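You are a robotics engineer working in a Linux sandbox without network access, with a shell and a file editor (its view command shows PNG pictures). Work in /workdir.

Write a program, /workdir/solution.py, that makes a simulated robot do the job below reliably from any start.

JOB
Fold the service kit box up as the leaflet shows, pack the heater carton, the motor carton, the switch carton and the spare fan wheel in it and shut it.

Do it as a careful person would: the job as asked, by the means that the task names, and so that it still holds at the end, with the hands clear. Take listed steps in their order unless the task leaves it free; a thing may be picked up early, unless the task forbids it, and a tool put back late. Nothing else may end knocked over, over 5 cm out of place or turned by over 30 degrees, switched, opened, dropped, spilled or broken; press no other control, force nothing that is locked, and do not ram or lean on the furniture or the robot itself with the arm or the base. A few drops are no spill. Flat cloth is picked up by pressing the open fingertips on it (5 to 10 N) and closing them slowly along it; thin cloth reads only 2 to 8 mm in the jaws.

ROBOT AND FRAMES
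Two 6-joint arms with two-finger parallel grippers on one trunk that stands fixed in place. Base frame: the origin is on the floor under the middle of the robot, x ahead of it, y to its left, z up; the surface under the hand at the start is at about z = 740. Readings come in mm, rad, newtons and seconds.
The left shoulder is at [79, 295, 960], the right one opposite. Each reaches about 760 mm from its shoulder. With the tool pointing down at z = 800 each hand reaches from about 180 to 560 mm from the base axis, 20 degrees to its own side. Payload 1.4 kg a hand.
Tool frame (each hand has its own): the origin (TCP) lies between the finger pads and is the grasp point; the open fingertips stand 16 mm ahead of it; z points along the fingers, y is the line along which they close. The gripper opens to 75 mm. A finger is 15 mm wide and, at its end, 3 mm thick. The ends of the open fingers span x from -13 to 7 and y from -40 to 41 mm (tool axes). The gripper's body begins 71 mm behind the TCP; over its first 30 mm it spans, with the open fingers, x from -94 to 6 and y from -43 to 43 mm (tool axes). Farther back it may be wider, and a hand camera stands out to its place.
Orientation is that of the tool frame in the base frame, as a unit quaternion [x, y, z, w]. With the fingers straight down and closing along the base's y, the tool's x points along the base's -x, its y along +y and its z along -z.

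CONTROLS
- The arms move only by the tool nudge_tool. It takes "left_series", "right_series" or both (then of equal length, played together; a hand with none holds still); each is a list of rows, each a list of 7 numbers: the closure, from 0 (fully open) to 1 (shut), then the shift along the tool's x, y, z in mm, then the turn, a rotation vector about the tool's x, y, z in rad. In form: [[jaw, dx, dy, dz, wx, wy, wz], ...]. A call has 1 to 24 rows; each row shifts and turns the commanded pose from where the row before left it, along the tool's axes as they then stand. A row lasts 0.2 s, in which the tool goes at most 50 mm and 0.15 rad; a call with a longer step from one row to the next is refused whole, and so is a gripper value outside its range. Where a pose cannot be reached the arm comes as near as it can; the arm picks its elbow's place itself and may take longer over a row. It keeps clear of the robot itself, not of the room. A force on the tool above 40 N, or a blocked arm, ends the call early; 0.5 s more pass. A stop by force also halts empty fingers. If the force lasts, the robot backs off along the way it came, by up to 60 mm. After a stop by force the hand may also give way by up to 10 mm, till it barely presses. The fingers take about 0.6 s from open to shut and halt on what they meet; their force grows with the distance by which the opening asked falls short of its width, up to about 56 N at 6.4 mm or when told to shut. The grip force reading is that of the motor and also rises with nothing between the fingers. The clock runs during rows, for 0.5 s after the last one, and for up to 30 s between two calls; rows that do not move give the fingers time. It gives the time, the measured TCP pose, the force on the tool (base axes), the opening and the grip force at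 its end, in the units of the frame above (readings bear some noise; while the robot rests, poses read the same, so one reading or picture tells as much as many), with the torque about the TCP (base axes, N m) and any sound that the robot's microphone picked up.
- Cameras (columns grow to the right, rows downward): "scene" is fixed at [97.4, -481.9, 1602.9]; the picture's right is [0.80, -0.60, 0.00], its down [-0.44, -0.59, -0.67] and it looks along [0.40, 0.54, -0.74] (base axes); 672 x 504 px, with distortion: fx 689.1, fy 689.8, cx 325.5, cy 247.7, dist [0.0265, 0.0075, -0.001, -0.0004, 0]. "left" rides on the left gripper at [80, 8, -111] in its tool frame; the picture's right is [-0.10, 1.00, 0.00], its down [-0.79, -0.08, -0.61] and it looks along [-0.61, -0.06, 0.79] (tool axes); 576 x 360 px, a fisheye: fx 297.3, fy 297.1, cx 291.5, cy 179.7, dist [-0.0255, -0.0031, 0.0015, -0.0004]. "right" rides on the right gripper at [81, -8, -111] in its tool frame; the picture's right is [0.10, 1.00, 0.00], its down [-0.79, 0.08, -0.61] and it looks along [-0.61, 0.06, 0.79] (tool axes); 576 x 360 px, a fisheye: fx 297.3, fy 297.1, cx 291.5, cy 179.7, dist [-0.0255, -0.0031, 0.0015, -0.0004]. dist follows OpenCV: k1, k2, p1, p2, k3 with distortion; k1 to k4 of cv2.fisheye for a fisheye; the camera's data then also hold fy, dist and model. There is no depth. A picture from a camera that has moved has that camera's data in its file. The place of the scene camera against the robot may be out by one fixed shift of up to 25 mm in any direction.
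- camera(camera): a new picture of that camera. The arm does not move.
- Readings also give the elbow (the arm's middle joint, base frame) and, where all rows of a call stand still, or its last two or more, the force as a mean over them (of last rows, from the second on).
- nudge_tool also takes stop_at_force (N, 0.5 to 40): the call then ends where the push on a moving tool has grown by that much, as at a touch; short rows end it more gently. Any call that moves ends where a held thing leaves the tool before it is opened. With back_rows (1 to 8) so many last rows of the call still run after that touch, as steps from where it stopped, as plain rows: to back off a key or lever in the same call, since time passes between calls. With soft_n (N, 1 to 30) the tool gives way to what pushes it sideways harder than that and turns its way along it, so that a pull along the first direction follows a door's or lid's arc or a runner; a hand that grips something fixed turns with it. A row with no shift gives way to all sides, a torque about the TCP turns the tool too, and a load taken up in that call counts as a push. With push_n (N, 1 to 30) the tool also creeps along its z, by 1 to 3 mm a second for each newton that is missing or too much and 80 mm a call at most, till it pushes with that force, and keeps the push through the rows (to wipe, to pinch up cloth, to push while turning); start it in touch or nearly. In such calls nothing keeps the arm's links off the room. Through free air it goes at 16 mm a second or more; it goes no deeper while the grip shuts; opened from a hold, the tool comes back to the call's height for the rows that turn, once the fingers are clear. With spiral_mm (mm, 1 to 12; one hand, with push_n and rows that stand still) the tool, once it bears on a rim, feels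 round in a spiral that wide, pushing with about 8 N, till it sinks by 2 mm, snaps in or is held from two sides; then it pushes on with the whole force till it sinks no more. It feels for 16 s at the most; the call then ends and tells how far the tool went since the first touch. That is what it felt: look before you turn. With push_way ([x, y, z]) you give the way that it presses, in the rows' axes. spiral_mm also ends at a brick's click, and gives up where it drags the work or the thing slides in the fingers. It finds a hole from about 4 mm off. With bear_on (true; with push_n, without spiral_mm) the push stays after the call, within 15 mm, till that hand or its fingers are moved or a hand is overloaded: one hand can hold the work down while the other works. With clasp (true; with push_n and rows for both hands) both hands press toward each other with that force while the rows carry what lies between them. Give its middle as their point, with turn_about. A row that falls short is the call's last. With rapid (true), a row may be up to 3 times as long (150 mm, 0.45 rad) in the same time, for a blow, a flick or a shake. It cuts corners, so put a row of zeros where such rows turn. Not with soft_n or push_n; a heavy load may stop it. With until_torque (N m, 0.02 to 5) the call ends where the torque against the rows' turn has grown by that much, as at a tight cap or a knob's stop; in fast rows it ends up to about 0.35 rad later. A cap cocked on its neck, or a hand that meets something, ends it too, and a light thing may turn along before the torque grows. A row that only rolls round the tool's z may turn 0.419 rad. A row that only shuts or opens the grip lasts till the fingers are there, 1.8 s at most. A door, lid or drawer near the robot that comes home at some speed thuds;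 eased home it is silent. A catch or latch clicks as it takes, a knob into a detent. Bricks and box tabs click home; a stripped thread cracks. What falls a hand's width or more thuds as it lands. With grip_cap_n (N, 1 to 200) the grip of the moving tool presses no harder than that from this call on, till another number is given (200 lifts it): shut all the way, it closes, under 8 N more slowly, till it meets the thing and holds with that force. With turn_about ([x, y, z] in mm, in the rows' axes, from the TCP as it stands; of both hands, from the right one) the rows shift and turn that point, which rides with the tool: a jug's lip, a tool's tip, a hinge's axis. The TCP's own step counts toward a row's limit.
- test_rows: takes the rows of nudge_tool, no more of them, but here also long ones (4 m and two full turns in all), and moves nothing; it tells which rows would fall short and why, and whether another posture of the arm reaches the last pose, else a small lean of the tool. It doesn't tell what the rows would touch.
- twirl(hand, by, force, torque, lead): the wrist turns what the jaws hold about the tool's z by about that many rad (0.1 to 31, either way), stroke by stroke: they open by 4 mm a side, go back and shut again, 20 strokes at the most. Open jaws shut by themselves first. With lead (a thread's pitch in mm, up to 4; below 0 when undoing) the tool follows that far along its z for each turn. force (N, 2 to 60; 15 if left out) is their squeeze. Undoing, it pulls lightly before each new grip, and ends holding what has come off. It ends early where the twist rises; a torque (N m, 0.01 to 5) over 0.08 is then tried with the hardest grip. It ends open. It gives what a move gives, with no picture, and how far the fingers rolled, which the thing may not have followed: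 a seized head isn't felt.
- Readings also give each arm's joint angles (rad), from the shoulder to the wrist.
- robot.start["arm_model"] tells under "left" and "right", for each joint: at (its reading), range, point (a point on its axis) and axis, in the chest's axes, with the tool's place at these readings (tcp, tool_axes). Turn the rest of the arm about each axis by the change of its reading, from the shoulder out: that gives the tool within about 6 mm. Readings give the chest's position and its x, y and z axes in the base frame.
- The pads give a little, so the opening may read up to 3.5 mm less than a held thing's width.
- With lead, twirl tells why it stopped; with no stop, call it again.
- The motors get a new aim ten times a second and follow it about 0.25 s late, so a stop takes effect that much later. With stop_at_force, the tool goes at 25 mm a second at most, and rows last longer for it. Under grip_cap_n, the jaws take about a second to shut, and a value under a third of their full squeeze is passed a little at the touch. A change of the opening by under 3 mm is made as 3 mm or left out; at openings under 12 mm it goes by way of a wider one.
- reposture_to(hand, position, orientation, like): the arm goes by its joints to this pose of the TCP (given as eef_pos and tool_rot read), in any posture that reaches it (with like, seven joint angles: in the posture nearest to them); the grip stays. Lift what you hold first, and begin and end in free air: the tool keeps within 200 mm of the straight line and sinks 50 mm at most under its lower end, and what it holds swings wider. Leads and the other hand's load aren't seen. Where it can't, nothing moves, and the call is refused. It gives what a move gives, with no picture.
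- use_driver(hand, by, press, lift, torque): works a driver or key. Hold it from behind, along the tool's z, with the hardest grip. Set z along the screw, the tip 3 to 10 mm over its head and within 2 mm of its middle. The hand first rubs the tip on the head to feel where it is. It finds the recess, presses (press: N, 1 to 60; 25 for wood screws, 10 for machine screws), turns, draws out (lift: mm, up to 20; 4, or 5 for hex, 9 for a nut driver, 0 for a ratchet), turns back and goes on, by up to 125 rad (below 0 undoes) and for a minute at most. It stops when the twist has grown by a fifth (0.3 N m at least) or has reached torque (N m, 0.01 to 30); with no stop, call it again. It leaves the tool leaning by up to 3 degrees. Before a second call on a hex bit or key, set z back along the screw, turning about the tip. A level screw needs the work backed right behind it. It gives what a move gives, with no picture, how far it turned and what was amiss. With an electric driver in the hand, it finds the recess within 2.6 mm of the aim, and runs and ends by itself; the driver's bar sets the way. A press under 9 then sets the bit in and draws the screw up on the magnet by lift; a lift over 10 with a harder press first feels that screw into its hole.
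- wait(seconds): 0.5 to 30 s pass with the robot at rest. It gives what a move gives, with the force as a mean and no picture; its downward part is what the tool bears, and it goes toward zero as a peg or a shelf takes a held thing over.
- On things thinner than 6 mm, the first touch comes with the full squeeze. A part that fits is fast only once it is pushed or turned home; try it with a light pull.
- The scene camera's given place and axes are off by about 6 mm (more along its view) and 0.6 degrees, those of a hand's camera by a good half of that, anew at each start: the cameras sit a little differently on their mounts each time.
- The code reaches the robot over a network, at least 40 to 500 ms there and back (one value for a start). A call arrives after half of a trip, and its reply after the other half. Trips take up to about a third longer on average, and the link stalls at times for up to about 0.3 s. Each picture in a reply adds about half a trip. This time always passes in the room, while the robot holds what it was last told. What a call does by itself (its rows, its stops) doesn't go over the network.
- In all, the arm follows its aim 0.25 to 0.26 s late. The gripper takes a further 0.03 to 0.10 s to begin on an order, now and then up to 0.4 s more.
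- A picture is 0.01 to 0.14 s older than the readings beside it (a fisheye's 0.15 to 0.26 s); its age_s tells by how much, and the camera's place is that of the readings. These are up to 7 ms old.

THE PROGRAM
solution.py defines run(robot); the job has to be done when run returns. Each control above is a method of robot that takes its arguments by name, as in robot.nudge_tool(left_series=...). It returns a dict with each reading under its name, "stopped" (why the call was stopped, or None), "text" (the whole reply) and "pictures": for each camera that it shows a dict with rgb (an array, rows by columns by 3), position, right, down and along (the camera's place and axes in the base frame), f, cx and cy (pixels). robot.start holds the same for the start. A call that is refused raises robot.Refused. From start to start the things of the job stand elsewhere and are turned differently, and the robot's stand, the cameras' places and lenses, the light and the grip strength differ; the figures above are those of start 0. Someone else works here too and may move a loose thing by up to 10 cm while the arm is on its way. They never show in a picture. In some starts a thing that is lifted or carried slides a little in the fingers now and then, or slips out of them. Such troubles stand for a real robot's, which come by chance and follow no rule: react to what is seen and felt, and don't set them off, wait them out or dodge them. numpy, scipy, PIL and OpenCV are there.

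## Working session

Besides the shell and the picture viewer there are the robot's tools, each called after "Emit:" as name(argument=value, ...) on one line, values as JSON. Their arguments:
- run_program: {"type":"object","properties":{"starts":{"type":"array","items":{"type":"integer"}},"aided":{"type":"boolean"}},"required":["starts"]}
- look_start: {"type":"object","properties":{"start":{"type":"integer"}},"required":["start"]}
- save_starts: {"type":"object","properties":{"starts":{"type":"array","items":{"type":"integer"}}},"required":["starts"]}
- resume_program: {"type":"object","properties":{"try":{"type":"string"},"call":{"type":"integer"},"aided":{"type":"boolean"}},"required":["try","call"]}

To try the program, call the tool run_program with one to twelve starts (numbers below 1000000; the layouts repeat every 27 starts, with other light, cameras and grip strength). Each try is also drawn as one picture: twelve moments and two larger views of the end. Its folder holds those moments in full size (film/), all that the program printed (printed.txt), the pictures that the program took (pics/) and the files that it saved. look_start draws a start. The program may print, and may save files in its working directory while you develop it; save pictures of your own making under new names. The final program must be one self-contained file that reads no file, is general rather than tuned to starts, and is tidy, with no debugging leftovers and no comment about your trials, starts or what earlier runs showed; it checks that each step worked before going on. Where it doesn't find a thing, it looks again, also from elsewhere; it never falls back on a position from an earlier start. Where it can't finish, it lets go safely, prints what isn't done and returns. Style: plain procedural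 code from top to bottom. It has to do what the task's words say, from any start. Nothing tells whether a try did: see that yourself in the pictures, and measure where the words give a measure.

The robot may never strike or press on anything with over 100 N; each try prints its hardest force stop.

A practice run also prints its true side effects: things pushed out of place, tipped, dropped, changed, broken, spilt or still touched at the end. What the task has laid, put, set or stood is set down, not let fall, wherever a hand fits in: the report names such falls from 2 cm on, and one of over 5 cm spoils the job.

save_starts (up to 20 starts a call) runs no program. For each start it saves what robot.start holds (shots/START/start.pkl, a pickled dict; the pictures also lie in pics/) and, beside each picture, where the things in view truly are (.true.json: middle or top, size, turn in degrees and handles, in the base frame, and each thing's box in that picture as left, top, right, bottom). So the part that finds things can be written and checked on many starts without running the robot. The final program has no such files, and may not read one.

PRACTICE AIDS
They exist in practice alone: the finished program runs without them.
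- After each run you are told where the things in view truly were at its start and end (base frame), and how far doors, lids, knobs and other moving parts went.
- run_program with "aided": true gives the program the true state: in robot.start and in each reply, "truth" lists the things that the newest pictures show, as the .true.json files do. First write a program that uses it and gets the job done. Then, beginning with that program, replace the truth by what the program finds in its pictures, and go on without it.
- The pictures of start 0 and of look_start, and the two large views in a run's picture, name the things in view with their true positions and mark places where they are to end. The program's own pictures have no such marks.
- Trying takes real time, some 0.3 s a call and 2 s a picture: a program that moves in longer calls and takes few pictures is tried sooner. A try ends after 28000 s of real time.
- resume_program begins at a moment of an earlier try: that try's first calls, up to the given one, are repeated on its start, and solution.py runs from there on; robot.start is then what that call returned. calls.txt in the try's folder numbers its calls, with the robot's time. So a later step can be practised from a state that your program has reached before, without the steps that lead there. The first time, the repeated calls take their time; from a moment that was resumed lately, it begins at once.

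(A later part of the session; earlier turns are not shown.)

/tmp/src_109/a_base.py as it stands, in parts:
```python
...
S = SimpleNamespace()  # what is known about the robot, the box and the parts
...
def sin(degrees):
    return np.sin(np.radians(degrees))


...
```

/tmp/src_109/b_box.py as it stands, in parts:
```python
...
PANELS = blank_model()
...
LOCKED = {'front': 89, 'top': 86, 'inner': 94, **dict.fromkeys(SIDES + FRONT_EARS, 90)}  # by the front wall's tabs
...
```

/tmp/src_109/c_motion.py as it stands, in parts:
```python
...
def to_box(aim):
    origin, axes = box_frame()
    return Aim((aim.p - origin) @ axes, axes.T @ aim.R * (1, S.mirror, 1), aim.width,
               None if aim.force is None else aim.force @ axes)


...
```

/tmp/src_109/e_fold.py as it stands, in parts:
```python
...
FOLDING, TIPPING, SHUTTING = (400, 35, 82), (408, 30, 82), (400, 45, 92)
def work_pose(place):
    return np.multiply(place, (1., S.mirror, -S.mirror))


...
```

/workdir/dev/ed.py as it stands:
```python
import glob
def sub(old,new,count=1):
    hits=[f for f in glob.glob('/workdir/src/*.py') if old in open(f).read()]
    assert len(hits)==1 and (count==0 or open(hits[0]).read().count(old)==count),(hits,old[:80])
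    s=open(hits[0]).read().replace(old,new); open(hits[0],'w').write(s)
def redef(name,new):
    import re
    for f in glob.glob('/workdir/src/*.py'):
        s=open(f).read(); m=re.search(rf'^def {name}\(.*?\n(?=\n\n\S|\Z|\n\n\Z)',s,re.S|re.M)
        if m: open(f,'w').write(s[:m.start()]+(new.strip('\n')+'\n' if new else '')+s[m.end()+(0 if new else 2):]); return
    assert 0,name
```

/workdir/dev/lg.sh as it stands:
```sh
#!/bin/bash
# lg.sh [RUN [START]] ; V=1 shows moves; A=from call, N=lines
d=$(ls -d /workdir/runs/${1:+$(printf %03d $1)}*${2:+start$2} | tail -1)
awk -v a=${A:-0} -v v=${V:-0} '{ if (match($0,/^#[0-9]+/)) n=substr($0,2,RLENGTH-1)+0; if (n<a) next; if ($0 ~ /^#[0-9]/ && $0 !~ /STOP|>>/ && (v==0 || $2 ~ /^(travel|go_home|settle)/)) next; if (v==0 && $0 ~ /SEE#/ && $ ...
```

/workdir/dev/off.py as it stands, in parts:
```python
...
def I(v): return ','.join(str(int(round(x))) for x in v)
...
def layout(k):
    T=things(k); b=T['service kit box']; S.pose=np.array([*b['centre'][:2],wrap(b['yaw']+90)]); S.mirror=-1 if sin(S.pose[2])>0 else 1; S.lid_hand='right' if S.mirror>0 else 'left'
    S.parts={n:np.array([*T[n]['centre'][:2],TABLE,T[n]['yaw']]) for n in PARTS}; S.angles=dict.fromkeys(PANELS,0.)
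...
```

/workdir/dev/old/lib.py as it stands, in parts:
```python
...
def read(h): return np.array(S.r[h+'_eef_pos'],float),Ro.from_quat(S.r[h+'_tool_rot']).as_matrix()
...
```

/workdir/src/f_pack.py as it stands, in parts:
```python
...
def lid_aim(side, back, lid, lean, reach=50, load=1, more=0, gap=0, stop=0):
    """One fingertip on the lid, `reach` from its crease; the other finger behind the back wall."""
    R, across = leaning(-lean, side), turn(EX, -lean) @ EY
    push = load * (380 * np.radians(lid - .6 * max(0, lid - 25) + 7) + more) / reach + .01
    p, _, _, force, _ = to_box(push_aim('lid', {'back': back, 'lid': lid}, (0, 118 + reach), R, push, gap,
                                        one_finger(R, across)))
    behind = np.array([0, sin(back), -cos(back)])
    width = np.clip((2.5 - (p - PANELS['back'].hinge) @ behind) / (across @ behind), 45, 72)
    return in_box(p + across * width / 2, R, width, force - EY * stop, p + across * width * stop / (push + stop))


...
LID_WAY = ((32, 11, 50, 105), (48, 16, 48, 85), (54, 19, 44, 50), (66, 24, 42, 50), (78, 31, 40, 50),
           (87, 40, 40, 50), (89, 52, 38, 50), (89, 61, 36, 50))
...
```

```bash
cd /workdir && cat dev/h.py
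```

```text
# ================================================================ development harness
import pickle, sys, time
H = SimpleNamespace(n=0, truth={}, off=np.zeros(2), shown={}, bx='', data=[], views=[], step=0)
def log(*a): print(*a, file=H.log); H.log.flush()
def I(v): return ','.join(str(int(round(x))) for x in v)
def tname(n):
    e = {'near': 'right' if S.mirror > 0 else 'left', 'far': 'left' if S.mirror > 0 else 'right'}
    w = n.split()
    if w[0] in e: return e[w[0]] + ' ' + ' '.join(w[1:]).replace('wing', 'lid wing')
    return {'front': 'front wall', 'top': 'wall top', 'inner': 'inner wall', 'back': 'back wall', 'lid': 'lid', 'flap': 'lid flap', 'floor': '?'}[n]
def sn(n): return ''.join(w[0] for w in n.split()).upper() if ' ' in n else n
def tangles(): return {n: H.truth[tname(n)]['now'] for n in PANELS if tname(n) in H.truth}
def tpose():
    b = H.truth.get('service kit box')
    return b and np.array([*(b['centre'][:2] + H.off), wrap(b['yaw'] + 90)])
def tpart(n):
    t = H.truth.get(n)
    return t and np.array([*(t['centre'][:2] + H.off), t['foot_top_z'][0], t['yaw']])
def keep(r):
    if r.get('truth') is not None:
        H.fresh = {t['name'].replace('service kit box ', ''): t for t in r['truth']}; H.truth.update(H.fresh)
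def where():
    f = sys._getframe(2); out = []
    while f:
        n = f.f_code.co_name
        if n not in ('move', 'go', 'follow', 'trace', 'creep', '<genexpr>', 'set_jaws', 'call', '<lambda>', 'insist', 'fold_to', 'attempt', 'work_on_box', 'logged', 'run', '<module>', 'h_call', 'h_see_box', 'h_see_part') and f.f_code.co_filename == __file__: out.append(f'{n}:{f.f_lineno}' if not out else n)
        f = f.f_back
    return '<'.join(out[:2])
_call = call
def h_call(control, **kw):
    r = _call(control, **kw); H.n += 1; keep(r)
    if control == 'test_rows':
        if 'fall short' in r['text']: log('   no:', r['text'][:110].replace('\n', ' '))
    elif control == 'wait': pass
    elif control != 'camera':
        hs = ''
        for h in HANDS:
            if h + '_series' in kw:
                a = actual(h); ax = box_frame()[1]
                hs += f" {h[0]}:{I(to_box(a).p)} e{I((a.p - S.aim[h].p) @ ax)} F{I(r[h + '_force'] @ ax)} o{opening(h):.0f} g{r[h + '_finger_force']:.0f}"
        ex = [l for l in r['text'].split('\n') if not l.startswith(('time_s', 'left_', 'right_', 'chest', 'left joints allow', 'right joints allow', 'stopped in row', 'stops so far'))]
        ch = ''
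        if H.aided:
            T = tangles(); ch = ' '.join(f'{sn(n)}={v:.0f}' for n, v in T.items() if abs(v - H.shown.get(n, 0)) > 1.5); H.shown.update({n: v for n, v in T.items() if abs(v - H.shown.get(n, 0)) > 1.5})
        log(f"#{H.n} {where()}{hs} | {ch}" + (f" STOP {r['stopped'][:150]}" if r['stopped'] else '') + ''.join(' >> ' + l[:150] for l in ex))
        if FILM and any(w in where() for w in FILM): r2 = _call('camera', camera='scene'); H.n += 1; keep(r2)
    else: H.views.append((H.n, r['pictures'][kw['camera']]))
    return r
call = h_call
def pack_views(views): return [(v.hand, v.q, v.n, v.lens, v.jpg) for v in views]
_snap = snap
def snap(hand):
    v = _snap(hand); v.n = H.n; v.jpg = cv2.imencode('.png', H.views.pop()[1]['rgb'])[1]; return v
def record(kind, views, **more):
    H.data.append(dict(kind=kind, n=H.n, where=where(), views=pack_views(views), state={k: ({h: tuple(m) for h, m in S.mount.items()} if k == 'mount' else pickle.loads(pickle.dumps(getattr(S, k, None)))) for k in ('pose', 'angles', 'mirror', 'errors', 'mount', 'parts', 'carried', 'latched')},
                       tpose=tpose() if H.aided else None, tangles=tangles() if H.aided else None, tparts={n: tpart(n) for n in PARTS} if H.aided else None, **more))
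    with open('data.pkl', 'ab') as f: pickle.dump(H.data.pop(), f)
_see_box = see_box
def h_see_box(views, unsure=()):
    record('box', views, unsure=list(unsure)); old = dict(S.angles); t0 = time.process_time()
    cams = _see_box(views, unsure)
    msg = ''
    if H.aided:
        T = tangles(); tp = tpose()
        if SEE:
            d = np.r_[S.pose[:2] - tp[:2], wrap(S.pose[2] - tp[2])]; bad = ' '.join(f'{sn(n)}={S.angles[n]:.0f}/{v:.0f}' for n, v in T.items() if abs(S.angles[n] - v) > 5)
            msg = f' err {np.round(d, 1).tolist()} {bad}' + (' BAD' if abs(d).max() > 4 or any(abs(S.angles[n] - v) > 10 for n, v in T.items()) else '')
        if SEE < 2: S.pose = tp; S.angles.update(T)
    log(f"   SEE#{H.n} {where()} {I(S.pose)}", ' '.join(f'{sn(n)}={v:.0f}' for n, v in S.angles.items() if abs(v - old[n]) > 3 or n in unsure and len(unsure) < 6) + msg + (' tip ' + I((cams[0].p - cams[0].R @ S.mount[views[0].hand].R.T @ S.mount[views[0].hand].p - actual(views[0].hand).p) @ box_frame()[1]) if len(views) == 1 else ''))
    return cams
see_box = h_see_box
_see_part = see_part
def h_see_part(name, views):
    record('part', views, name=name); ok = None; msg = ''
    if SEE or not H.aided: ok = _see_part(name, views)
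    if H.aided and tpart(name) is not None:
        t = tpart(name)
        if ok and SEE: msg = f'err {np.round(np.r_[S.parts[name][:3] - t[:3], wrap(S.parts[name][3] - t[3], 180)], 1).tolist()}'
        elif SEE: msg = 'BAD'
        if SEE < 2: S.parts[name] = t; ok = True
    log('   PART', name, ok and I(S.parts[name]), ok and I(to_box(Aim(S.parts[name][:3], np.eye(3))).p), msg)
    return ok
see_part = h_see_part
_calibrate = calibrate
def calibrate():
    log('   blank', I(S.pose)); _calibrate()
    if H.aided: H.off = np.zeros(2); H.off = (S.pose - tpose())[:2]
    log('   CAL', np.round(S.pose, 1), 'off', np.round(H.off, 1), H.aided and tpose()[2], *[f'{I(np.degrees(S.errors[h][:6]) * 10)}/{I(S.errors[h][6:])}' for h in HANDS])
_fit_blank = fit_blank
def fit_blank(view, poses):
    record('blank', [view], poses=poses); f = _fit_blank(view, poses); log('   fit', view.hand, round(f[0]), I(f[2])); return f
_choose, _with_hold = choose, with_hold
def describe(o): return f'{o.hand} {o.score:.2f} ' + ' '.join(str(x) for x in (o.shape if isinstance(o.shape, tuple) else ()) if not isinstance(x, (np.ndarray, tuple))) + f' z{I(100 * to_box(o.aims[1]).R[:, 2])} x{I(100 * to_box(o.aims[1]).R[:, 0])}'
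def choose(options, skip=0):
    o = _choose(options, skip); log('   OPT', where(), describe(o), len(options)); return o
def with_hold(options, spots, skip=0):
    o = _with_hold(options, spots, skip); log('   OPT', where(), describe(o), len(options), 'hold', I(to_box(S.aim[other(o.hand)]).p[:2])); return o
_insist = insist
def insist(task, done, act, tries=4, anyway=False):
    def logged(k):
        dump(f'c{H.n}'); log(f'=== {task} try {k} (call {H.n}, step {H.step})')
        try: act(k)
        except Trouble as t:
            log('   TROUBLE', t)
            if HALT: raise RuntimeError('halt')
            raise
    _insist(task, done, logged, tries, anyway)
def dump(name):
    d = {k: v for k, v in vars(S).items() if k not in ('robot', 'reply', 'first_views')}
    d = {k: ({h: tuple(a) for h, a in v.items()} if k in ('aim', 'mount') else v) for k, v in d.items()}
    pickle.dump((d, H.n, H.off, H.step, H.truth, pack_views(getattr(S, 'first_views', []))), open(f'state_{name}.pkl', 'wb'))
def unpack_view(hand, q, n, lens, png):
    v = as_view(hand, q, dict(zip(('f', 'fy', 'cx', 'cy', 'dist'), lens), rgb=cv2.imdecode(png, 1))); v.n, v.jpg = n, png; return v
_print = print
def run(robot):
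    H.log = open('log.txt', 'w'); H.aided = robot.start.get('truth') is not None; keep(robot.start)
    if STATE:
        import base64
        d, H.n, H.off, H.step, H.truth, fv = pickle.loads(base64.b64decode(STATE)); vars(S).update(d); S.robot, S.reply = robot, robot.start; S.place = d.get('place'); S.sightings = d.get('sightings', [1]); S.usual_errors = d.get('usual_errors', dict(S.errors)); S.sizes = d.get('sizes') or {n: p.size for n, p in PARTS.items()}
        S.aim = {h: Aim(*a) for h, a in S.aim.items()}; S.mount = {h: Aim(*a) for h, a in S.mount.items()}; S.first_views = [unpack_view(*v) for v in fv]
    else: begin(robot)
    try:
        if 'prepare' in globals(): prepare()
        if 'experiment' in globals(): return experiment()
        for H.step in range(H.step, min(UNTIL, len(STEPS))):
            dump(f'c{H.n}'); log(f'##### step {H.step} {STEPS[H.step][0]} (call {H.n}) t={S.reply["time_s"]:.0f}')
            STEPS[H.step][1]()
        H.step += 1; dump(f'c{H.n}'); log('##### END', H.n, f't={S.reply["time_s"]:.0f}')
        if UNTIL > 10: call('wait', seconds=20); review(['back', 'lid'])
    except (Trouble, GiveUp, RuntimeError) as e: log('##### FAILED', repr(e)); call('camera', camera='scene')
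    except Exception:
        import traceback; log(traceback.format_exc()[-1200:])
```

```bash
cd /workdir && ls runs/109_start14 | grep -v state_ ; sed -n '106,109p;127,129p' runs/109_start14/calls.txt | cut -c1-300; grep -h "STOP" runs/{09,10}*/log.txt | grep -v "held thing" | cut -c1-140 | tail -30
```

```text
calls.txt
data.pkl
film
film.png
log.txt
pics
printed.txt
solution.py
106 166.3 s camera
107 171.2 s nudge_tool
108 173.3 s nudge_tool
109 175.9 s nudge_tool
127 205.8 s nudge_tool
128 207.8 s nudge_tool
129 210.3 s nudge_tool
#642 travel:500<go_home l:-15,11,9 e-11,-35,5 F-1,-2,0 o0 g37 r:23,-231,204 e0,1,-1 F1,0,0 o1 g0 |  STOP stopped in row 5 (left hand): the a
#532 tip_inner_wall:1486<roll_front_wall l:59,-62,7 e-7,-11,-28 F0,0,1 o36 g2 | front=87 top=50 inner=98 NS=88 NFE=89 FS=88 FFE=89 STOP stop
#530 travel:529<go_home r:22,-174,162 e-33,70,-43 F-1,1,0 o1 g0 | back=8 NS=57 NFE=31 FBE=65 STOP stopped in row 8 (left hand): the force on
#108 ratchet:1308<raise_side l:111,-37,3 e0,-2,0 F1,0,0 o46 g0 |  STOP stopped in row 7 (left hand): the force on the tool passed its limit 
#128 ratchet:1308<raise_side l:112,0,4 e1,0,1 F0,-1,0 o46 g0 | NS=4 STOP stopped in row 7 (left hand): the force on the tool passed its limi
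#1112 swing_lid_over:1865<tuck_flap r:-9,254,18 e-9,96,-78 F0,-1,0 o45 g0 |  STOP stopped in row 9 (right hand): the force on the tool passe
#278 ratchet:1314<raise_side r:-98,37,7 e-3,2,-7 F1,0,1 o0 g0 |  STOP stopped in row 22 (right hand): the arm was blocked (hand on something
```

```bash
cd /workdir && A=1087 V=1 N=62 W=170 dev/lg.sh 109 14
```

```text
   SEE#1091 review 397,46,-95  err [0.2, -3.2, -0.6] flap=80/56 NBE=0/94 BAD
##### step 9 shut the box (call 1091) t=2006
=== shut the lid try 0 (call 1091, step 9)
   OPT tuck_flap<shut_lid left 0.30  z0,50,-87 x100,0,0 4
   SEE#1095 look<tuck_flap 397,46,-94 flap=75 NW=99 err [0.4, -3, -0.3] flap=75/56 NBE=0/94 BAD tip 1,0,1
#1096 tuck_flap<shut_lid l:-1,-64,41 e-1,0,3 F4,-1,2 o44 g0
#1097 tuck_flap<shut_lid l:-1,-64,41 e-1,0,3 F0,-1,1 o21 g0
#1098 tuck_flap<shut_lid l:-1,-64,38 e-2,1,2 F0,-1,1 o21 g0
   OPT lift_lid<tuck_flap right 0.22  z-28,-11,-96 x96,-3,-27 4
   SEE#1102 look<lift_lid 397,48,-94 flap=56 err [0.7, -0.9, -0.1] NBE=0/94 BAD tip 1,0,0
#1103 lift_lid<tuck_flap r:1,256,31 e1,1,-1 F2,0,0 o40 g0
#1104 lift_lid<tuck_flap r:1,255,31 e1,0,0 F0,1,0 o2 g43 | flap=61
#1105 lift_lid<tuck_flap r:-1,143,179 e-1,3,0 F5,7,-2 o2 g43 | lid=6 flap=45
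#1106 lift_lid<tuck_flap r:18,250,145 e1,1,-3 F-1,-2,-1 o34 g0 | flap=54
   SEE#1108 look<lift_lid 399,48,-94 back=13 lid=1 flap=54 err [0.9, -0.2, 0.2] back=13/4 NBE=0/94 BAD tip 1,0,-1
   OPT swing_lid_over<tuck_flap right 0.14  z0,-79,-62 x100,0,0 5
#1111 swing_lid_over<tuck_flap r:-1,283,17 e-1,0,10 F2,0,6 o45 g0 | lid=0
#1112 swing_lid_over<tuck_flap r:-9,254,18 e-9,96,-78 F0,-1,0 o45 g0 |  STOP stopped in row 9 (right hand): the force on the tool passed its limit at 40 N (the readings a
   TROUBLE stopped in row 9 (right hand): the force on the tool passed its limit at 40 N (the readings are from after the stop); the commanded pose is now the measured on
#1113 withdraw<back_off l:4,-73,110 e3,1,-4 F6,0,-1 o40 g0
#1117 withdraw<back_off r:-7,269,89 e1,-4,0 F1,-1,-2 o65 g0
   SEE#1124 review<shut_box 399,51,-94 NBE=3 FBE=90 err [-0.1, -2.7, -1.0] NBE=3/94 BAD
=== shut the lid try 1 (call 1124, step 9)
   OPT tuck_flap<shut_lid left 0.30  z0,50,-87 x100,0,0 4
   SEE#1128 look<tuck_flap 399,51,-94 NBE=10 FBE=87 err [0.2, -2.9, -0.8] NBE=10/94 BAD tip 1,0,1
#1129 tuck_flap<shut_lid l:-2,-64,41 e-2,0,3 F-5,-1,0 o44 g0
#1130 tuck_flap<shut_lid l:-1,-65,40 e-1,0,2 F-1,0,0 o21 g0
#1131 tuck_flap<shut_lid l:0,-65,39 e-1,0,3 F-2,0,2 o21 g0
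   OPT lift_lid<tuck_flap right 0.22  z-28,-30,-91 x96,-8,-26 3
   SEE#1135 look<lift_lid 398,53,-94 flap=57 NW=94 err [-1.1, -0.7, -0.7] NBE=10/94 BAD tip 1,0,-1
#1136 lift_lid<tuck_flap r:0,247,64 e0,0,2 F0,1,1 o40 g0
#1137 lift_lid<tuck_flap r:0,247,62 e0,0,0 F1,0,0 o2 g47 | flap=61
#1138 lift_lid<tuck_flap r:0,143,180 e0,3,1 F3,4,-2 o2 g47 | lid=5 flap=45
#1139 lift_lid<tuck_flap r:18,250,145 e1,0,-3 F1,0,-4 o34 g0 | flap=54 NBE=94
   SEE#1141 look<lift_lid 400,55,-93 back=13 lid=1 flap=55 err [0.8, -1.1, -0.5] NBE=10/94 BAD tip 1,0,0
   OPT swing_lid_over<tuck_flap right 0.13  z0,-79,-62 x100,0,0 5
#1144 swing_lid_over<tuck_flap r:-1,283,18 e-1,0,11 F3,1,6 o45 g0 | lid=0
#1145 swing_lid_over<tuck_flap r:3,169,92 e3,11,-4 F0,1,-1 o45 g0 | lid=5
#1146 swing_lid_over<tuck_flap r:3,156,97 e3,-2,1 F1,1,-1 o45 g0
#1147 swing_lid_over<tuck_flap r:0,125,83 e0,-7,10 F-2,2,0 o45 g0 | back=65
#1148 swing_lid_over<tuck_flap r:1,101,86 e1,-8,4 F-1,3,0 o45 g0 | back=78
#1149 swing_lid_over<tuck_flap r:1,78,86 e1,-5,2 F2,3,1 o45 g0 | back=90 lid=8 FBE=90
#1150 swing_lid_over<tuck_flap r:2,64,72 e2,3,-5 F0,4,1 o45 g0 | lid=27 FBE=93
#1151 swing_lid_over<tuck_flap r:2,54,62 e2,2,-5 F2,3,3 o52 g0 | lid=46
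#1152 swing_lid_over<tuck_flap r:3,54,59 e3,4,-2 F1,4,5 o55 g0 | lid=49
#1153 tuck_flap<shut_lid l:1,-125,78 e1,2,-3 F-4,0,-2 o0 g39 | flap=47
#1154 tuck_flap<shut_lid r:2,50,54 e2,0,-5 F1,2,4 o55 g1 | lid=59
   SEE#1156 look<tuck_flap 401,61,-94 flap=45 NW=83 FW=103 err [2.2, 2.9, -1.2] back=85/91 lid=66/59 NBE=10/94 NW=83/98 FBE=87/93 BAD tip 0,-1,-1
#1157 tuck_flap<shut_lid l:1,-103,73 e1,0,2 F1,0,0 o0 g39
#1158 tuck_flap<shut_lid l:1,-78,69 e1,-4,-1 F3,-3,0 o0 g39 r:3,53,50 e3,4,-8 F1,3,4 o55 g0 | lid=65 flap=54
#1159 tuck_flap<shut_lid l:1,-63,68 e2,-3,-3 F2,-3,-1 o0 g39 r:3,53,54 e3,3,-5 F0,5,5 o55 g0 | lid=60 flap=84
#1160 tuck_flap<shut_lid l:0,-50,69 e2,0,-4 F1,-4,-1 o0 g39 r:2,52,56 e2,2,-3 F1,6,6 o55 g0 | lid=56 flap=105
#1161 tuck_flap<shut_lid l:0,-50,69 e2,0,-4 F2,-4,-2 o0 g39 r:2,52,56 e2,2,-2 F-2,5,6 o55 g0
#1162 tuck_flap<shut_lid l:0,-50,61 e2,2,-1 F0,-4,-2 o0 g39 r:3,51,51 e3,3,0 F1,5,10 o58 g0 | lid=59 flap=110
#1163 tuck_flap<shut_lid l:0,-50,47 e2,3,-4 F2,-2,-3 o0 g39 r:3,50,45 e3,2,-1 F0,4,11 o62 g2 | lid=66 flap=113
#1164 tuck_flap<shut_lid l:0,-57,45 e2,1,-5 F2,-2,0 o0 g39 r:3,53,31 e3,6,-13 F-1,2,10 o62 g3 | back=87 lid=89 flap=104 NBE=89 FBE=89
#1165 tuck_flap<shut_lid l:0,-58,45 e1,1,-7 F-1,0,0 o0 g39 r:3,53,30 e3,6,-12 F0,2,13 o62 g2
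#1166 tuck_flap<shut_lid l:2,-113,76 e2,-1,-5 F1,0,-1 o0 g38 r:3,54,29 e3,7,-14 F1,1,8 o59 g2 | lid=95 flap=85
#1167 press_lid<tuck_flap r:3,54,30 e3,8,-11 F2,1,9 o59 g2
#1168 press_lid<tuck_flap r:2,49,107 e2,2,-22 F0,-1,-1 o59 g0
#1169 press_lid<tuck_flap r:1,49,123 e1,3,-6 F2,0,-1 o59 g0
   SEE#1179 review<press_lid 401,60,-94 back=88 lid=89 NBE=13 FBE=80 err [1.1, -2.6, -0.8] lid=89/95 NBE=13/90 NW=83/97 FBE=80/90 FW=103/98 BAD
```

```bash
cd /workdir && for r in runs/10[1-9]*; do echo $r; grep -A4 "look<lift_lid.*back=" $r/log.txt | grep -v travel | grep -v OPT | cut -c1-140 | head -8; done; grep -A3 "swing_lid_over.*<tuck_flap r:-\?[0-9]*,2[0-9][0-9]" runs/10[1-9]*/log.txt | cut -c1-150 | head -0
```

```text
runs/101_start0
runs/101_start25
runs/101_start8
runs/102_start25
runs/102_start8
runs/103_start25
runs/104_start25
runs/104_start8
runs/105_start8
runs/106_start8
runs/107_start8
runs/108_start8
runs/109_start12
runs/109_start14
runs/109_start2
```

```bash
cd /workdir && ls runs/109_start14/film runs/109_start14/pics | head -30; python3 dev/show.py 109_14 1108,1141 1.4 f
```

```text
runs/109_start14/film:
00_0s.png
01_50s.png
02_97s.png
03_206s.png
04_332s.png
05_518s.png
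06_713s.png
07_876s.png
08_1084s.png
09_1486s.png
10_1830s.png
11_2176s.png

runs/109_start14/pics:
000_left.json
000_left.png
000_right.json
000_right.png
000_scene.json
000_scene.png
007_left.json
007_left.png
011_left.json
011_left.png
018_right.json
018_right.png
021_right.json
021_right.png
029_left.json
```

View /workdir/v/s.png

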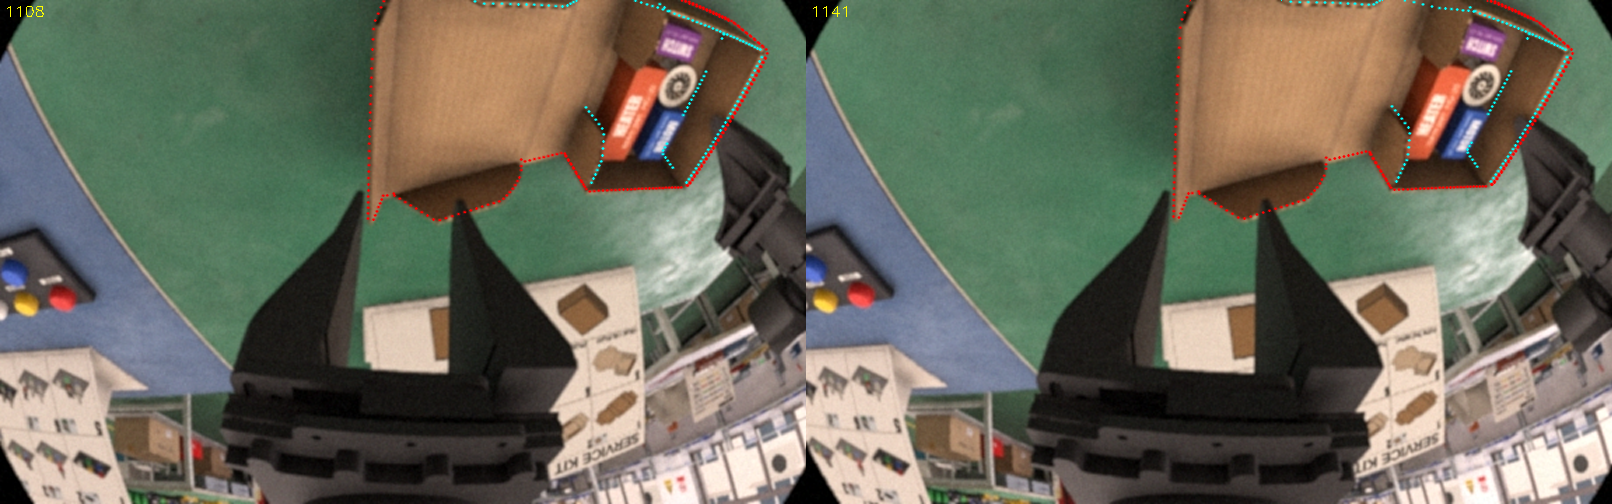

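```bash
cd /workdir && for r in runs/0[7-9]* runs/10[0-9]*; do grep -A5 -E "look:[0-9]+<lift_lid.*back=" $r/log.txt | grep -v travel | grep -v OPT | cut -c1-130 | head -4 | sed "s|^|${r:5} |"; done | tail -40; for r in runs/09[5-9]* runs/10[0-9]*; do grep -E "(finish|review)[:0-9]*<.*back=[0-9]" $r/log.txt | head -2 | cut -c1-100| sed "s|^|${r:5} |"; done
```

```text
096_start5    SEE#790 look:821<lift_lid 408,52,-87 back=4 flap=55 err [2.7, 0.4, -0.3] front=95/89 back=11/4
096_start5    TROUBLE no arm gets there
096_start5 #791 withdraw:1042<back_off r:37,257,226 e0,-1,-4 F-1,0,-1 o54 g0 | back=14
096_start5 #793 go_home:511<withdraw r:95,327,205 e0,0,0 F-1,-1,0 o75 g0 | 
097_start7    SEE#780 look:831<lift_lid 404,49,-86 back=13 lid=1 flap=54 err [1.3, -0.7, 0.6] back=13/4
097_start7 #783 swing_lid_over:1781<shut_lid r:0,283,17 e0,-1,11 F5,-2,4 o45 g0 | lid=0
097_start7 #784 swing_lid_over:1782<shut_lid r:1,154,98 e1,-4,2 F-6,2,-1 o45 g0 | lid=5
097_start7 #785 swing_lid_over:1784<shut_lid r:0,123,82 e0,-9,10 F-1,3,1 o45 g0 | back=66
101_start0    SEE#975 look:836<lift_lid 413,51,-89 back=12 lid=1 flap=56 err [1.1, -1.7, -0.5] back=12/4 NBE=10/95 BAD
101_start0 #978 swing_lid_over:1790<tuck_flap r:-2,284,17 e-2,1,13 F6,-2,6 o45 g0 | lid=0
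101_start0 #979 swing_lid_over:1791<tuck_flap r:0,167,94 e0,10,-2 F-5,3,-2 o45 g0 | lid=5
101_start0 #980 swing_lid_over:1791<tuck_flap r:0,155,99 e0,-3,4 F-4,2,-1 o45 g0 | 
104_start25    SEE#956 look:865<lift_lid 402,53,-93 back=13 lid=1 flap=55 err [2.9, 0.1, -0.2] back=13/4
104_start25 #959 swing_lid_over:1846<tuck_flap r:-2,283,18 e-2,0,11 F2,1,6 o45 g0 | lid=0
104_start25 #960 swing_lid_over:1847<tuck_flap r:1,155,98 e1,-3,3 F4,1,-1 o45 g0 | lid=5
104_start25 #961 swing_lid_over:1849<tuck_flap r:0,123,84 e0,-9,12 F1,1,0 o45 g0 | back=66
107_start8    SEE#988 look:876<lift_lid 403,-50,94 back=13 lid=1 flap=53 err [2.1, -0.6, 0.3] back=13/4 tip 1,0,-1
107_start8 #991 swing_lid_over:1859<tuck_flap l:-1,283,17 e-1,0,10 F1,1,5 o45 g0 | 
107_start8 #992 swing_lid_over:1860<tuck_flap l:3,155,97 e3,-3,1 F0,1,-2 o45 g0 | lid=5
107_start8 #993 swing_lid_over:1862<tuck_flap l:1,125,83 e1,-8,11 F2,2,1 o45 g0 | back=65
108_start8    SEE#988 look:880<lift_lid 402,-50,94 back=13 lid=1 flap=54 err [1.0, 0.0, 0.1] back=13/4 tip 1,0,0
108_start8 #991 swing_lid_over:1864<tuck_flap l:-2,283,17 e-2,0,10 F2,0,6 o45 g0 | 
108_start8 #992 swing_lid_over:1865<tuck_flap l:2,155,97 e2,-2,1 F-3,1,-2 o45 g0 | lid=5
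108_start8 #993 swing_lid_over:1867<tuck_flap l:2,126,83 e2,-7,11 F1,2,1 o45 g0 | back=65
109_start14    SEE#1108 look:880<lift_lid 399,48,-94 back=13 lid=1 flap=54 err [0.9, -0.2, 0.2] back=13/4 NBE=0/94 BAD tip 1,0,-1
109_start14 #1111 swing_lid_over:1864<tuck_flap r:-1,283,17 e-1,0,10 F2,0,6 o45 g0 | lid=0
109_start14 #1112 swing_lid_over:1865<tuck_flap r:-9,254,18 e-9,96,-78 F0,-1,0 o45 g0 |  STOP stopped in row 9 (right hand): the force on the 
109_start14    TROUBLE stopped in row 9 (right hand): the force on the tool passed its limit at 40 N (the readings are from after the stop); t
109_start2    SEE#1158 look:880<lift_lid 400,46,-93 back=13 lid=1 flap=54 err [0.9, -0.4, -0.1] back=13/4 tip 1,0,0
109_start2 #1161 swing_lid_over:1864<tuck_flap r:-1,283,17 e-1,0,9 F3,0,6 o45 g0 | lid=0
109_start2 #1162 swing_lid_over:1865<tuck_flap r:4,161,95 e4,3,-1 F-2,1,-1 o45 g0 | lid=4
109_start2 #1163 swing_lid_over:1865<tuck_flap r:4,155,98 e4,-2,2 F0,2,0 o45 g0 | 
095_start5    SEE#462 review:830<finish 406,46,-89 top=86 inner=93 back=32 err [-2.3, -0.3, 0.3] top=92/86 FFE=
095_start5    SEE#482 review:830<finish 406,46,-89 back=5 err [-2.8, 0.8, 0.1] top=75/86 NFE=81/90 BAD
096_start5    SEE#800 review:830<shut_box 408,52,-87 back=14 lid=0 err [-2.4, 0.8, -0.3] top=67/86 inner=129/93
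096_start5    SEE#847 review:830<shut_lid 407,59,-87 back=88 lid=95 NBE=90 err [-2.4, 0.8, 0.3] top=76/86 lid=8
097_start7    SEE#475 review:840<finish 403,46,-89 back=32 err [-3.2, -1.0, 0.1] 
097_start7    SEE#495 review:840<finish 403,46,-89 back=4 err [-2.7, -0.6, 0.1] 
101_start0    SEE#526 review:845<finish 409,46,-89 back=33 err [-3.0, -1.8, -0.6] 
101_start0    SEE#549 review:845<finish 409,46,-89 back=5 err [-3.5, -1.4, -0.8] 
101_start8    SEE#650 review:845<fold_front_wall 428,-118,124 front=5 top=30 inner=64 back=12 NS=57 NFE=85 NBE=
104_start25    SEE#564 review:874<finish 409,31,-82 back=33 err [-0.3, 0.9, 0.2] 
104_start25    SEE#587 review:874<finish 409,31,-82 back=5 err [-0.5, 1.0, 0.2] 
104_start8    SEE#354 review:874<finish 398,-38,86 front=4 back=1 FS=76 FBE=1 err [-5.7, -2.8, 0.4] top=8/0 inn
104_start8    SEE#542 review:874<fold_front_wall 442,-91,121 front=81 top=29 back=7 lid=3 NS=64 NFE=87 FS=78 FF
107_start8    SEE#617 review:886<finish 405,-38,86 back=32 err [-1.2, -1.5, 0.4] 
107_start8    SEE#640 review:886<finish 406,-38,87 back=5 err [-1.7, -1.1, 0.6] 
108_start8    SEE#1025 review:890<press_lid 403,-60,95 back=86 lid=91 FBE=81 err [1.2, 0.9, -0.2] FBE=81/90
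109_start12    SEE#528 review:890<finish 400,-37,84 back=34 err [-1.7, -0.1, 0.5] 
109_start12    SEE#551 review:890<finish 399,-37,84 back=5 err [-2.2, -0.1, 0.8] 
109_start14    SEE#630 review:890<finish 402,34,-82 back=34 err [-0.8, -1.4, -0.7] 
109_start14    SEE#653 review:890<finish 402,34,-82 back=5 err [-0.9, -1.8, -1.0] 
109_start2    SEE#672 review:890<finish 408,27,-83 back=32 err [0.6, -0.9, 0.1] 
109_start2    SEE#695 review:890<finish 408,28,-83 back=4 err [-0.0, -0.6, 0.0] 
```

```bash
cd /workdir && python3 - <<'P'
exec(open('/workdir/dev/ed.py').read())
sub("""    width = np.clip((2.5 - (p - PANELS['back'].hinge) @ behind) / (across @ behind), 45, 72)
""","""    width = np.clip((2.5 - (p - PANELS['back'].hinge) @ behind) / (across @ behind), 45, 72)
    width = np.clip((p[2] - 9) / sin(lean), 0, width)  # the lower finger stays off the table
""")
P
python3 - <<'P'
exec(open('/workdir/dev/off.py').read())
layout(14); S.pose=work_pose(SHUTTING); S.latched=True; S.angles.update(LOCKED); S.angles.update(back=13,lid=1,flap=54)
for a in [(13,1,52,112,0),(20,1,52,112,0),(34,0,52,112,0)]+[w+(1,) for w in LID_WAY]+[(88,84,34,50,1),(89,88,28,50,1),(89,90,28,50,0)]:
    b=to_box(lid_aim(0,*a)); print(a,I(b.p),round(b.width,1), round(b.p[2]-b.width/2*sin(a[2]),1))
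P
A=262 V=1 N=40 W=170 dev/lg.sh 109 2
```

```text
(13, 1, 52, 112, 0) 0,235,17 19.8 9.0
(20, 1, 52, 112, 0) 0,238,29 45.0 11.3
(34, 0, 52, 112, 0) 0,221,67 45.0 49.3
(32, 11, 50, 105, 1) 0,207,77 45.0 59.4
(48, 16, 48, 85, 1) 0,158,96 45.0 79.1
(54, 19, 44, 50, 1) 0,132,72 45.0 56.5
(66, 24, 42, 50, 1) 0,109,81 45.0 66.2
(78, 31, 40, 50, 1) 0,83,83 45.0 68.7
(87, 40, 40, 50, 1) 0,60,77 45.0 62.7
(89, 52, 38, 50, 1) 0,52,67 51.3 51.6
(89, 61, 36, 50, 1) 0,50,60 55.5 44.1
(88, 84, 34, 50, 1) 0,47,42 61.4 24.6
(89, 88, 28, 50, 1) 0,46,41 58.8 27.0
(89, 90, 28, 50, 0) 0,46,39 58.9 25.2
#262 ratchet<raise_side r:-102,40,-6 e3,5,-10 F-2,-1,16 o54 g9
#263 ratchet<raise_side r:-86,39,-1 e18,4,-26 F0,0,11 o0 g0
#264 ratchet<raise_side r:-101,34,21 e0,-1,2 F8,2,2 o44 g0
   SEE#266 look<ratchet 402,40,-82 FS=40 err [2.3, 2.4, -0.1] FS=40/0 BAD tip 0,-1,0
#267 ratchet<raise_side r:-102,39,-3 e4,4,-7 F0,1,12 o54 g0
#268 ratchet<raise_side r:-102,39,-4 e4,4,-8 F1,0,19 o54 g0
#269 ratchet<raise_side r:-105,39,-4 e-1,4,-8 F-2,-1,15 o33 g3
#270 ratchet<raise_side r:-91,40,-3 e7,5,-20 F1,-1,10 o0 g24
#271 ratchet<raise_side r:-100,34,21 e1,-1,2 F2,1,0 o46 g0
#272 ratchet<raise_side r:-101,34,22 e0,-1,2 F-5,-1,-1 o46 g0
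   SEE#274 look<ratchet 400,41,-82 FS=45 err [6.4, 3.6, 0.3] FS=45/0 BAD tip -1,0,-1
#275 ratchet<raise_side r:-100,40,-4 e4,5,-8 F-4,-1,13 o51 g0
#276 ratchet<raise_side r:-99,41,-5 e5,6,-10 F8,1,19 o51 g0
#277 ratchet<raise_side r:-105,40,-5 e-2,5,-9 F-5,-1,16 o24 g4
#278 ratchet<raise_side r:-98,37,7 e-3,2,-7 F1,0,1 o0 g0 |  STOP stopped in row 22 (right hand): the arm was blocked (hand on something outside); the commanded pose is no
   TROUBLE stopped in row 22 (right hand): the arm was blocked (hand on something outside); the commanded pose is now the measured one
#279 withdraw<back_off r:-76,48,67 e4,1,-11 F-2,-1,-3 o0 g0
   SEE#286 review<fold_sides 393,33,-82 NS=62 FS=0 err [0.9, -0.2, 0.3] 
=== fold the far side try 1 (call 286, step 3)
   OPT raise_side<fold_sides right 0.07 48 z5,-21,-98 x-1,-98,21 49
   SEE#291 look<ratchet 391,36,-81 NS=68 err [-0.7, 2.9, 0.8] NS=68/62 tip 0,-1,1
#292 ratchet<raise_side r:-112,34,29 e-2,-1,5 F-8,-3,-1 o66 g0
#293 ratchet<raise_side r:-107,40,-4 e4,5,-7 F9,2,15 o66 g0
#294 ratchet<raise_side r:-108,39,-5 e3,4,-7 F-1,-1,18 o66 g0
#295 ratchet<raise_side r:-109,41,-5 e1,6,-8 F5,0,18 o47 g8
#296 ratchet<raise_side r:-99,39,13 e3,4,-9 F2,0,14 o41 g0
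#297 ratchet<raise_side r:-111,35,22 e1,0,4 F4,0,-2 o66 g0
#298 ratchet<raise_side r:-111,33,20 e0,-2,2 F11,4,0 o66 g0
   SEE#300 look<ratchet 392,36,-81 FS=37 err [3.3, 3.2, -0.4] FS=37/0 BAD tip 0,-1,0
#301 ratchet<raise_side r:-101,38,-6 e5,3,-9 F9,3,16 o56 g0
#302 ratchet<raise_side r:-102,39,-6 e5,4,-9 F0,-1,19 o56 g0
#303 ratchet<raise_side r:-103,39,-6 e2,4,-9 F-2,-1,17 o53 g9
#304 ratchet<raise_side r:-91,43,3 e13,8,-21 F2,0,13 o13 g0 | FS=7
#305 ratchet<raise_side r:-108,35,21 e0,0,3 F7,3,-1 o58 g0
   SEE#307 look<ratchet 393,33,-81 FS=39 err [4.9, 5.6, -0.0] NS=68/62 FS=39/7 BAD tip -1,-1,0
#308 ratchet<raise_side r:-102,41,-6 e4,6,-8 F0,0,17 o55 g0
#309 ratchet<raise_side r:-101,41,-6 e5,6,-9 F8,1,19 o55 g0
#310 ratchet<raise_side r:-105,40,-5 e0,5,-8 F-6,-1,16 o47 g13
#311 ratchet<raise_side r:-95,40,14 e7,5,-8 F3,2,16 o44 g11 | FS=57
#312 ratchet<raise_side r:-110,35,23 e1,0,5 F3,1,-2 o65 g0 | FS=27
```

```bash
cd /workdir && A=225 V=1 N=40 W=170 dev/lg.sh 109 2;  A=312 V=1 N=22 W=170 dev/lg.sh 109 2; python3 dev/show.py 109_2 258,266,300,307 1.4 f
```

```text
#226 ratchet<raise_inner_wall l:15,-146,26 e0,0,2 F4,-1,2 o63 g0
#227 ratchet<raise_inner_wall l:16,-151,0 e1,-3,-2 F1,2,19 o62 g0
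#228 ratchet<raise_inner_wall l:17,-152,0 e2,-5,-2 F-1,-1,18 o44 g8
#229 ratchet<raise_inner_wall l:16,-143,17 e1,-2,-2 F4,-2,16 o42 g14 | top=3 inner=41
#230 ratchet<raise_inner_wall l:15,-148,16 e0,0,-2 F-4,3,-2 o62 g0 | top=-0 inner=15
   SEE#232 look<ratchet 403,37,-83 inner=15 err [0.8, 1.6, 0.3]  tip 1,1,-1
#233 ratchet<raise_inner_wall l:16,-150,1 e1,-3,-1 F-1,3,21 o61 g0
#234 ratchet<raise_inner_wall l:16,-149,1 e1,-3,-2 F-1,0,18 o50 g12
#235 ratchet<raise_inner_wall l:15,-143,17 e0,1,-3 F3,0,16 o42 g11 | top=6 inner=54
#236 ratchet<raise_inner_wall l:15,-148,15 e0,0,-3 F-4,3,-2 o62 g0 | top=0 inner=25
   SEE#238 look<ratchet 403,39,-83 inner=26 err [0.7, 0.9, -0.6]  tip 0,1,-1
#239 ratchet<raise_inner_wall l:15,-146,80 e0,0,-2 F-3,3,-2 o62 g0
   SEE#246 review 402,37,-82 inner=24 err [0.1, -1.5, -0.4] 
=== fold the far side try 0 (call 246, step 3)
   OPT raise_side<fold_sides right 0.06 48 z5,-41,-91 x-2,-91,41 30
   SEE#250 look<ratchet 401,40,-82 NS=68 err [-0.5, 2, -0.2] NS=68/62 tip 0,-1,2
#251 ratchet<raise_side r:-111,34,29 e-2,-1,4 F1,1,3 o65 g0
#252 ratchet<raise_side r:-109,39,-2 e3,4,-6 F-7,-2,13 o65 g0
#253 ratchet<raise_side r:-108,40,-5 e4,5,-8 F7,2,20 o65 g0
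#254 ratchet<raise_side r:-109,41,-4 e2,6,-9 F4,0,18 o47 g8
#255 ratchet<raise_side r:-99,39,15 e4,4,-8 F0,1,12 o42 g0
#256 ratchet<raise_side r:-112,35,22 e0,0,3 F10,1,1 o66 g0
#257 ratchet<raise_side r:-111,35,22 e0,0,2 F9,1,1 o66 g0
   SEE#259 look<ratchet 401,39,-82 FS=37 err [4.4, 2.9, -0.3] NS=67/62 FS=37/0 BAD tip 0,0,-1
#260 ratchet<raise_side r:-101,40,-5 e5,5,-9 F8,2,13 o56 g0
#261 ratchet<raise_side r:-101,40,-6 e6,5,-10 F1,0,18 o56 g0
#262 ratchet<raise_side r:-102,40,-6 e3,5,-10 F-2,-1,16 o54 g9
#263 ratchet<raise_side r:-86,39,-1 e18,4,-26 F0,0,11 o0 g0
#264 ratchet<raise_side r:-101,34,21 e0,-1,2 F8,2,2 o44 g0
   SEE#266 look<ratchet 402,40,-82 FS=40 err [2.3, 2.4, -0.1] FS=40/0 BAD tip 0,-1,0
#267 ratchet<raise_side r:-102,39,-3 e4,4,-7 F0,1,12 o54 g0
#268 ratchet<raise_side r:-102,39,-4 e4,4,-8 F1,0,19 o54 g0
#269 ratchet<raise_side r:-105,39,-4 e-1,4,-8 F-2,-1,15 o33 g3
#270 ratchet<raise_side r:-91,40,-3 e7,5,-20 F1,-1,10 o0 g24
#271 ratchet<raise_side r:-100,34,21 e1,-1,2 F2,1,0 o46 g0
#272 ratchet<raise_side r:-101,34,22 e0,-1,2 F-5,-1,-1 o46 g0
   SEE#274 look<ratchet 400,41,-82 FS=45 err [6.4, 3.6, 0.3] FS=45/0 BAD tip -1,0,-1
#275 ratchet<raise_side r:-100,40,-4 e4,5,-8 F-4,-1,13 o51 g0
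#276 ratchet<raise_side r:-99,41,-5 e5,6,-10 F8,1,19 o51 g0
#277 ratchet<raise_side r:-105,40,-5 e-2,5,-9 F-5,-1,16 o24 g4
#312 ratchet<raise_side r:-110,35,23 e1,0,5 F3,1,-2 o65 g0 | FS=27
#313 ratchet<raise_side r:-112,34,22 e-1,-1,3 F-6,-2,-1 o65 g0
   SEE#315 look<ratchet 392,31,-81 FS=44 err [6.6, 4.9, -0.8] NS=68/62 FS=44/27 BAD tip -1,-1,-1
#316 ratchet<raise_side r:-99,40,-6 e5,5,-9 F3,0,15 o53 g0
#317 ratchet<raise_side r:-99,40,-7 e6,5,-9 F8,1,18 o53 g0
#318 ratchet<raise_side r:-95,40,-5 e8,5,-9 F-5,-4,17 o27 g6 | FS=53
#319 ratchet<raise_side r:-81,38,3 e14,3,-12 F2,1,20 o14 g18 | FS=115
#320 ratchet<raise_side r:-108,35,23 e0,0,5 F-3,-2,0 o60 g0 | FS=65
#321 ratchet<raise_side r:-108,35,21 e0,0,3 F7,3,1 o60 g0
   SEE#323 look<ratchet 392,31,-81 FS=70 err [4.2, 3.4, -0.3]  BAD tip 0,-1,0
#324 ratchet<raise_side r:-105,34,77 e4,1,-6 F0,0,-2 o60 g0
   SEE#331 review 388,27,-81 NS=62 FS=66 err [0.1, -0.2, 0.1] 
=== fold the near side try 0 (call 331, step 3)
#334 with_hold<with_hold l:-32,-94,19 e-2,-1,2 F5,-1,3 o0 g37
#335 with_hold<with_hold l:-30,-97,1 e0,-4,-4 F1,-3,19 o0 g37
   OPT push<crease_side right 0.12 35 22 z16,-20,-97 x5,98,-20 177 hold -30,-93
   SEE#338 look<push 387,26,-81 inner=29 NS=65 err [-1.3, -1.2, 0.1]  tip -1,1,-2
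#339 push<crease_side r:131,34,20 e0,-1,3 F0,1,2 o0 g39
#340 push<crease_side r:111,34,28 e2,-1,-1 F4,3,0 o0 g39 | NS=67
#341 push<crease_side r:84,34,35 e-4,-2,0 F5,3,-1 o0 g39 | NS=98
#342 push<crease_side r:67,35,30 e-9,-1,-2 F5,1,1 o0 g39 | NS=120
#343 push<crease_side r:67,35,30 e-9,-1,-1 F2,-1,2 o0 g38
```

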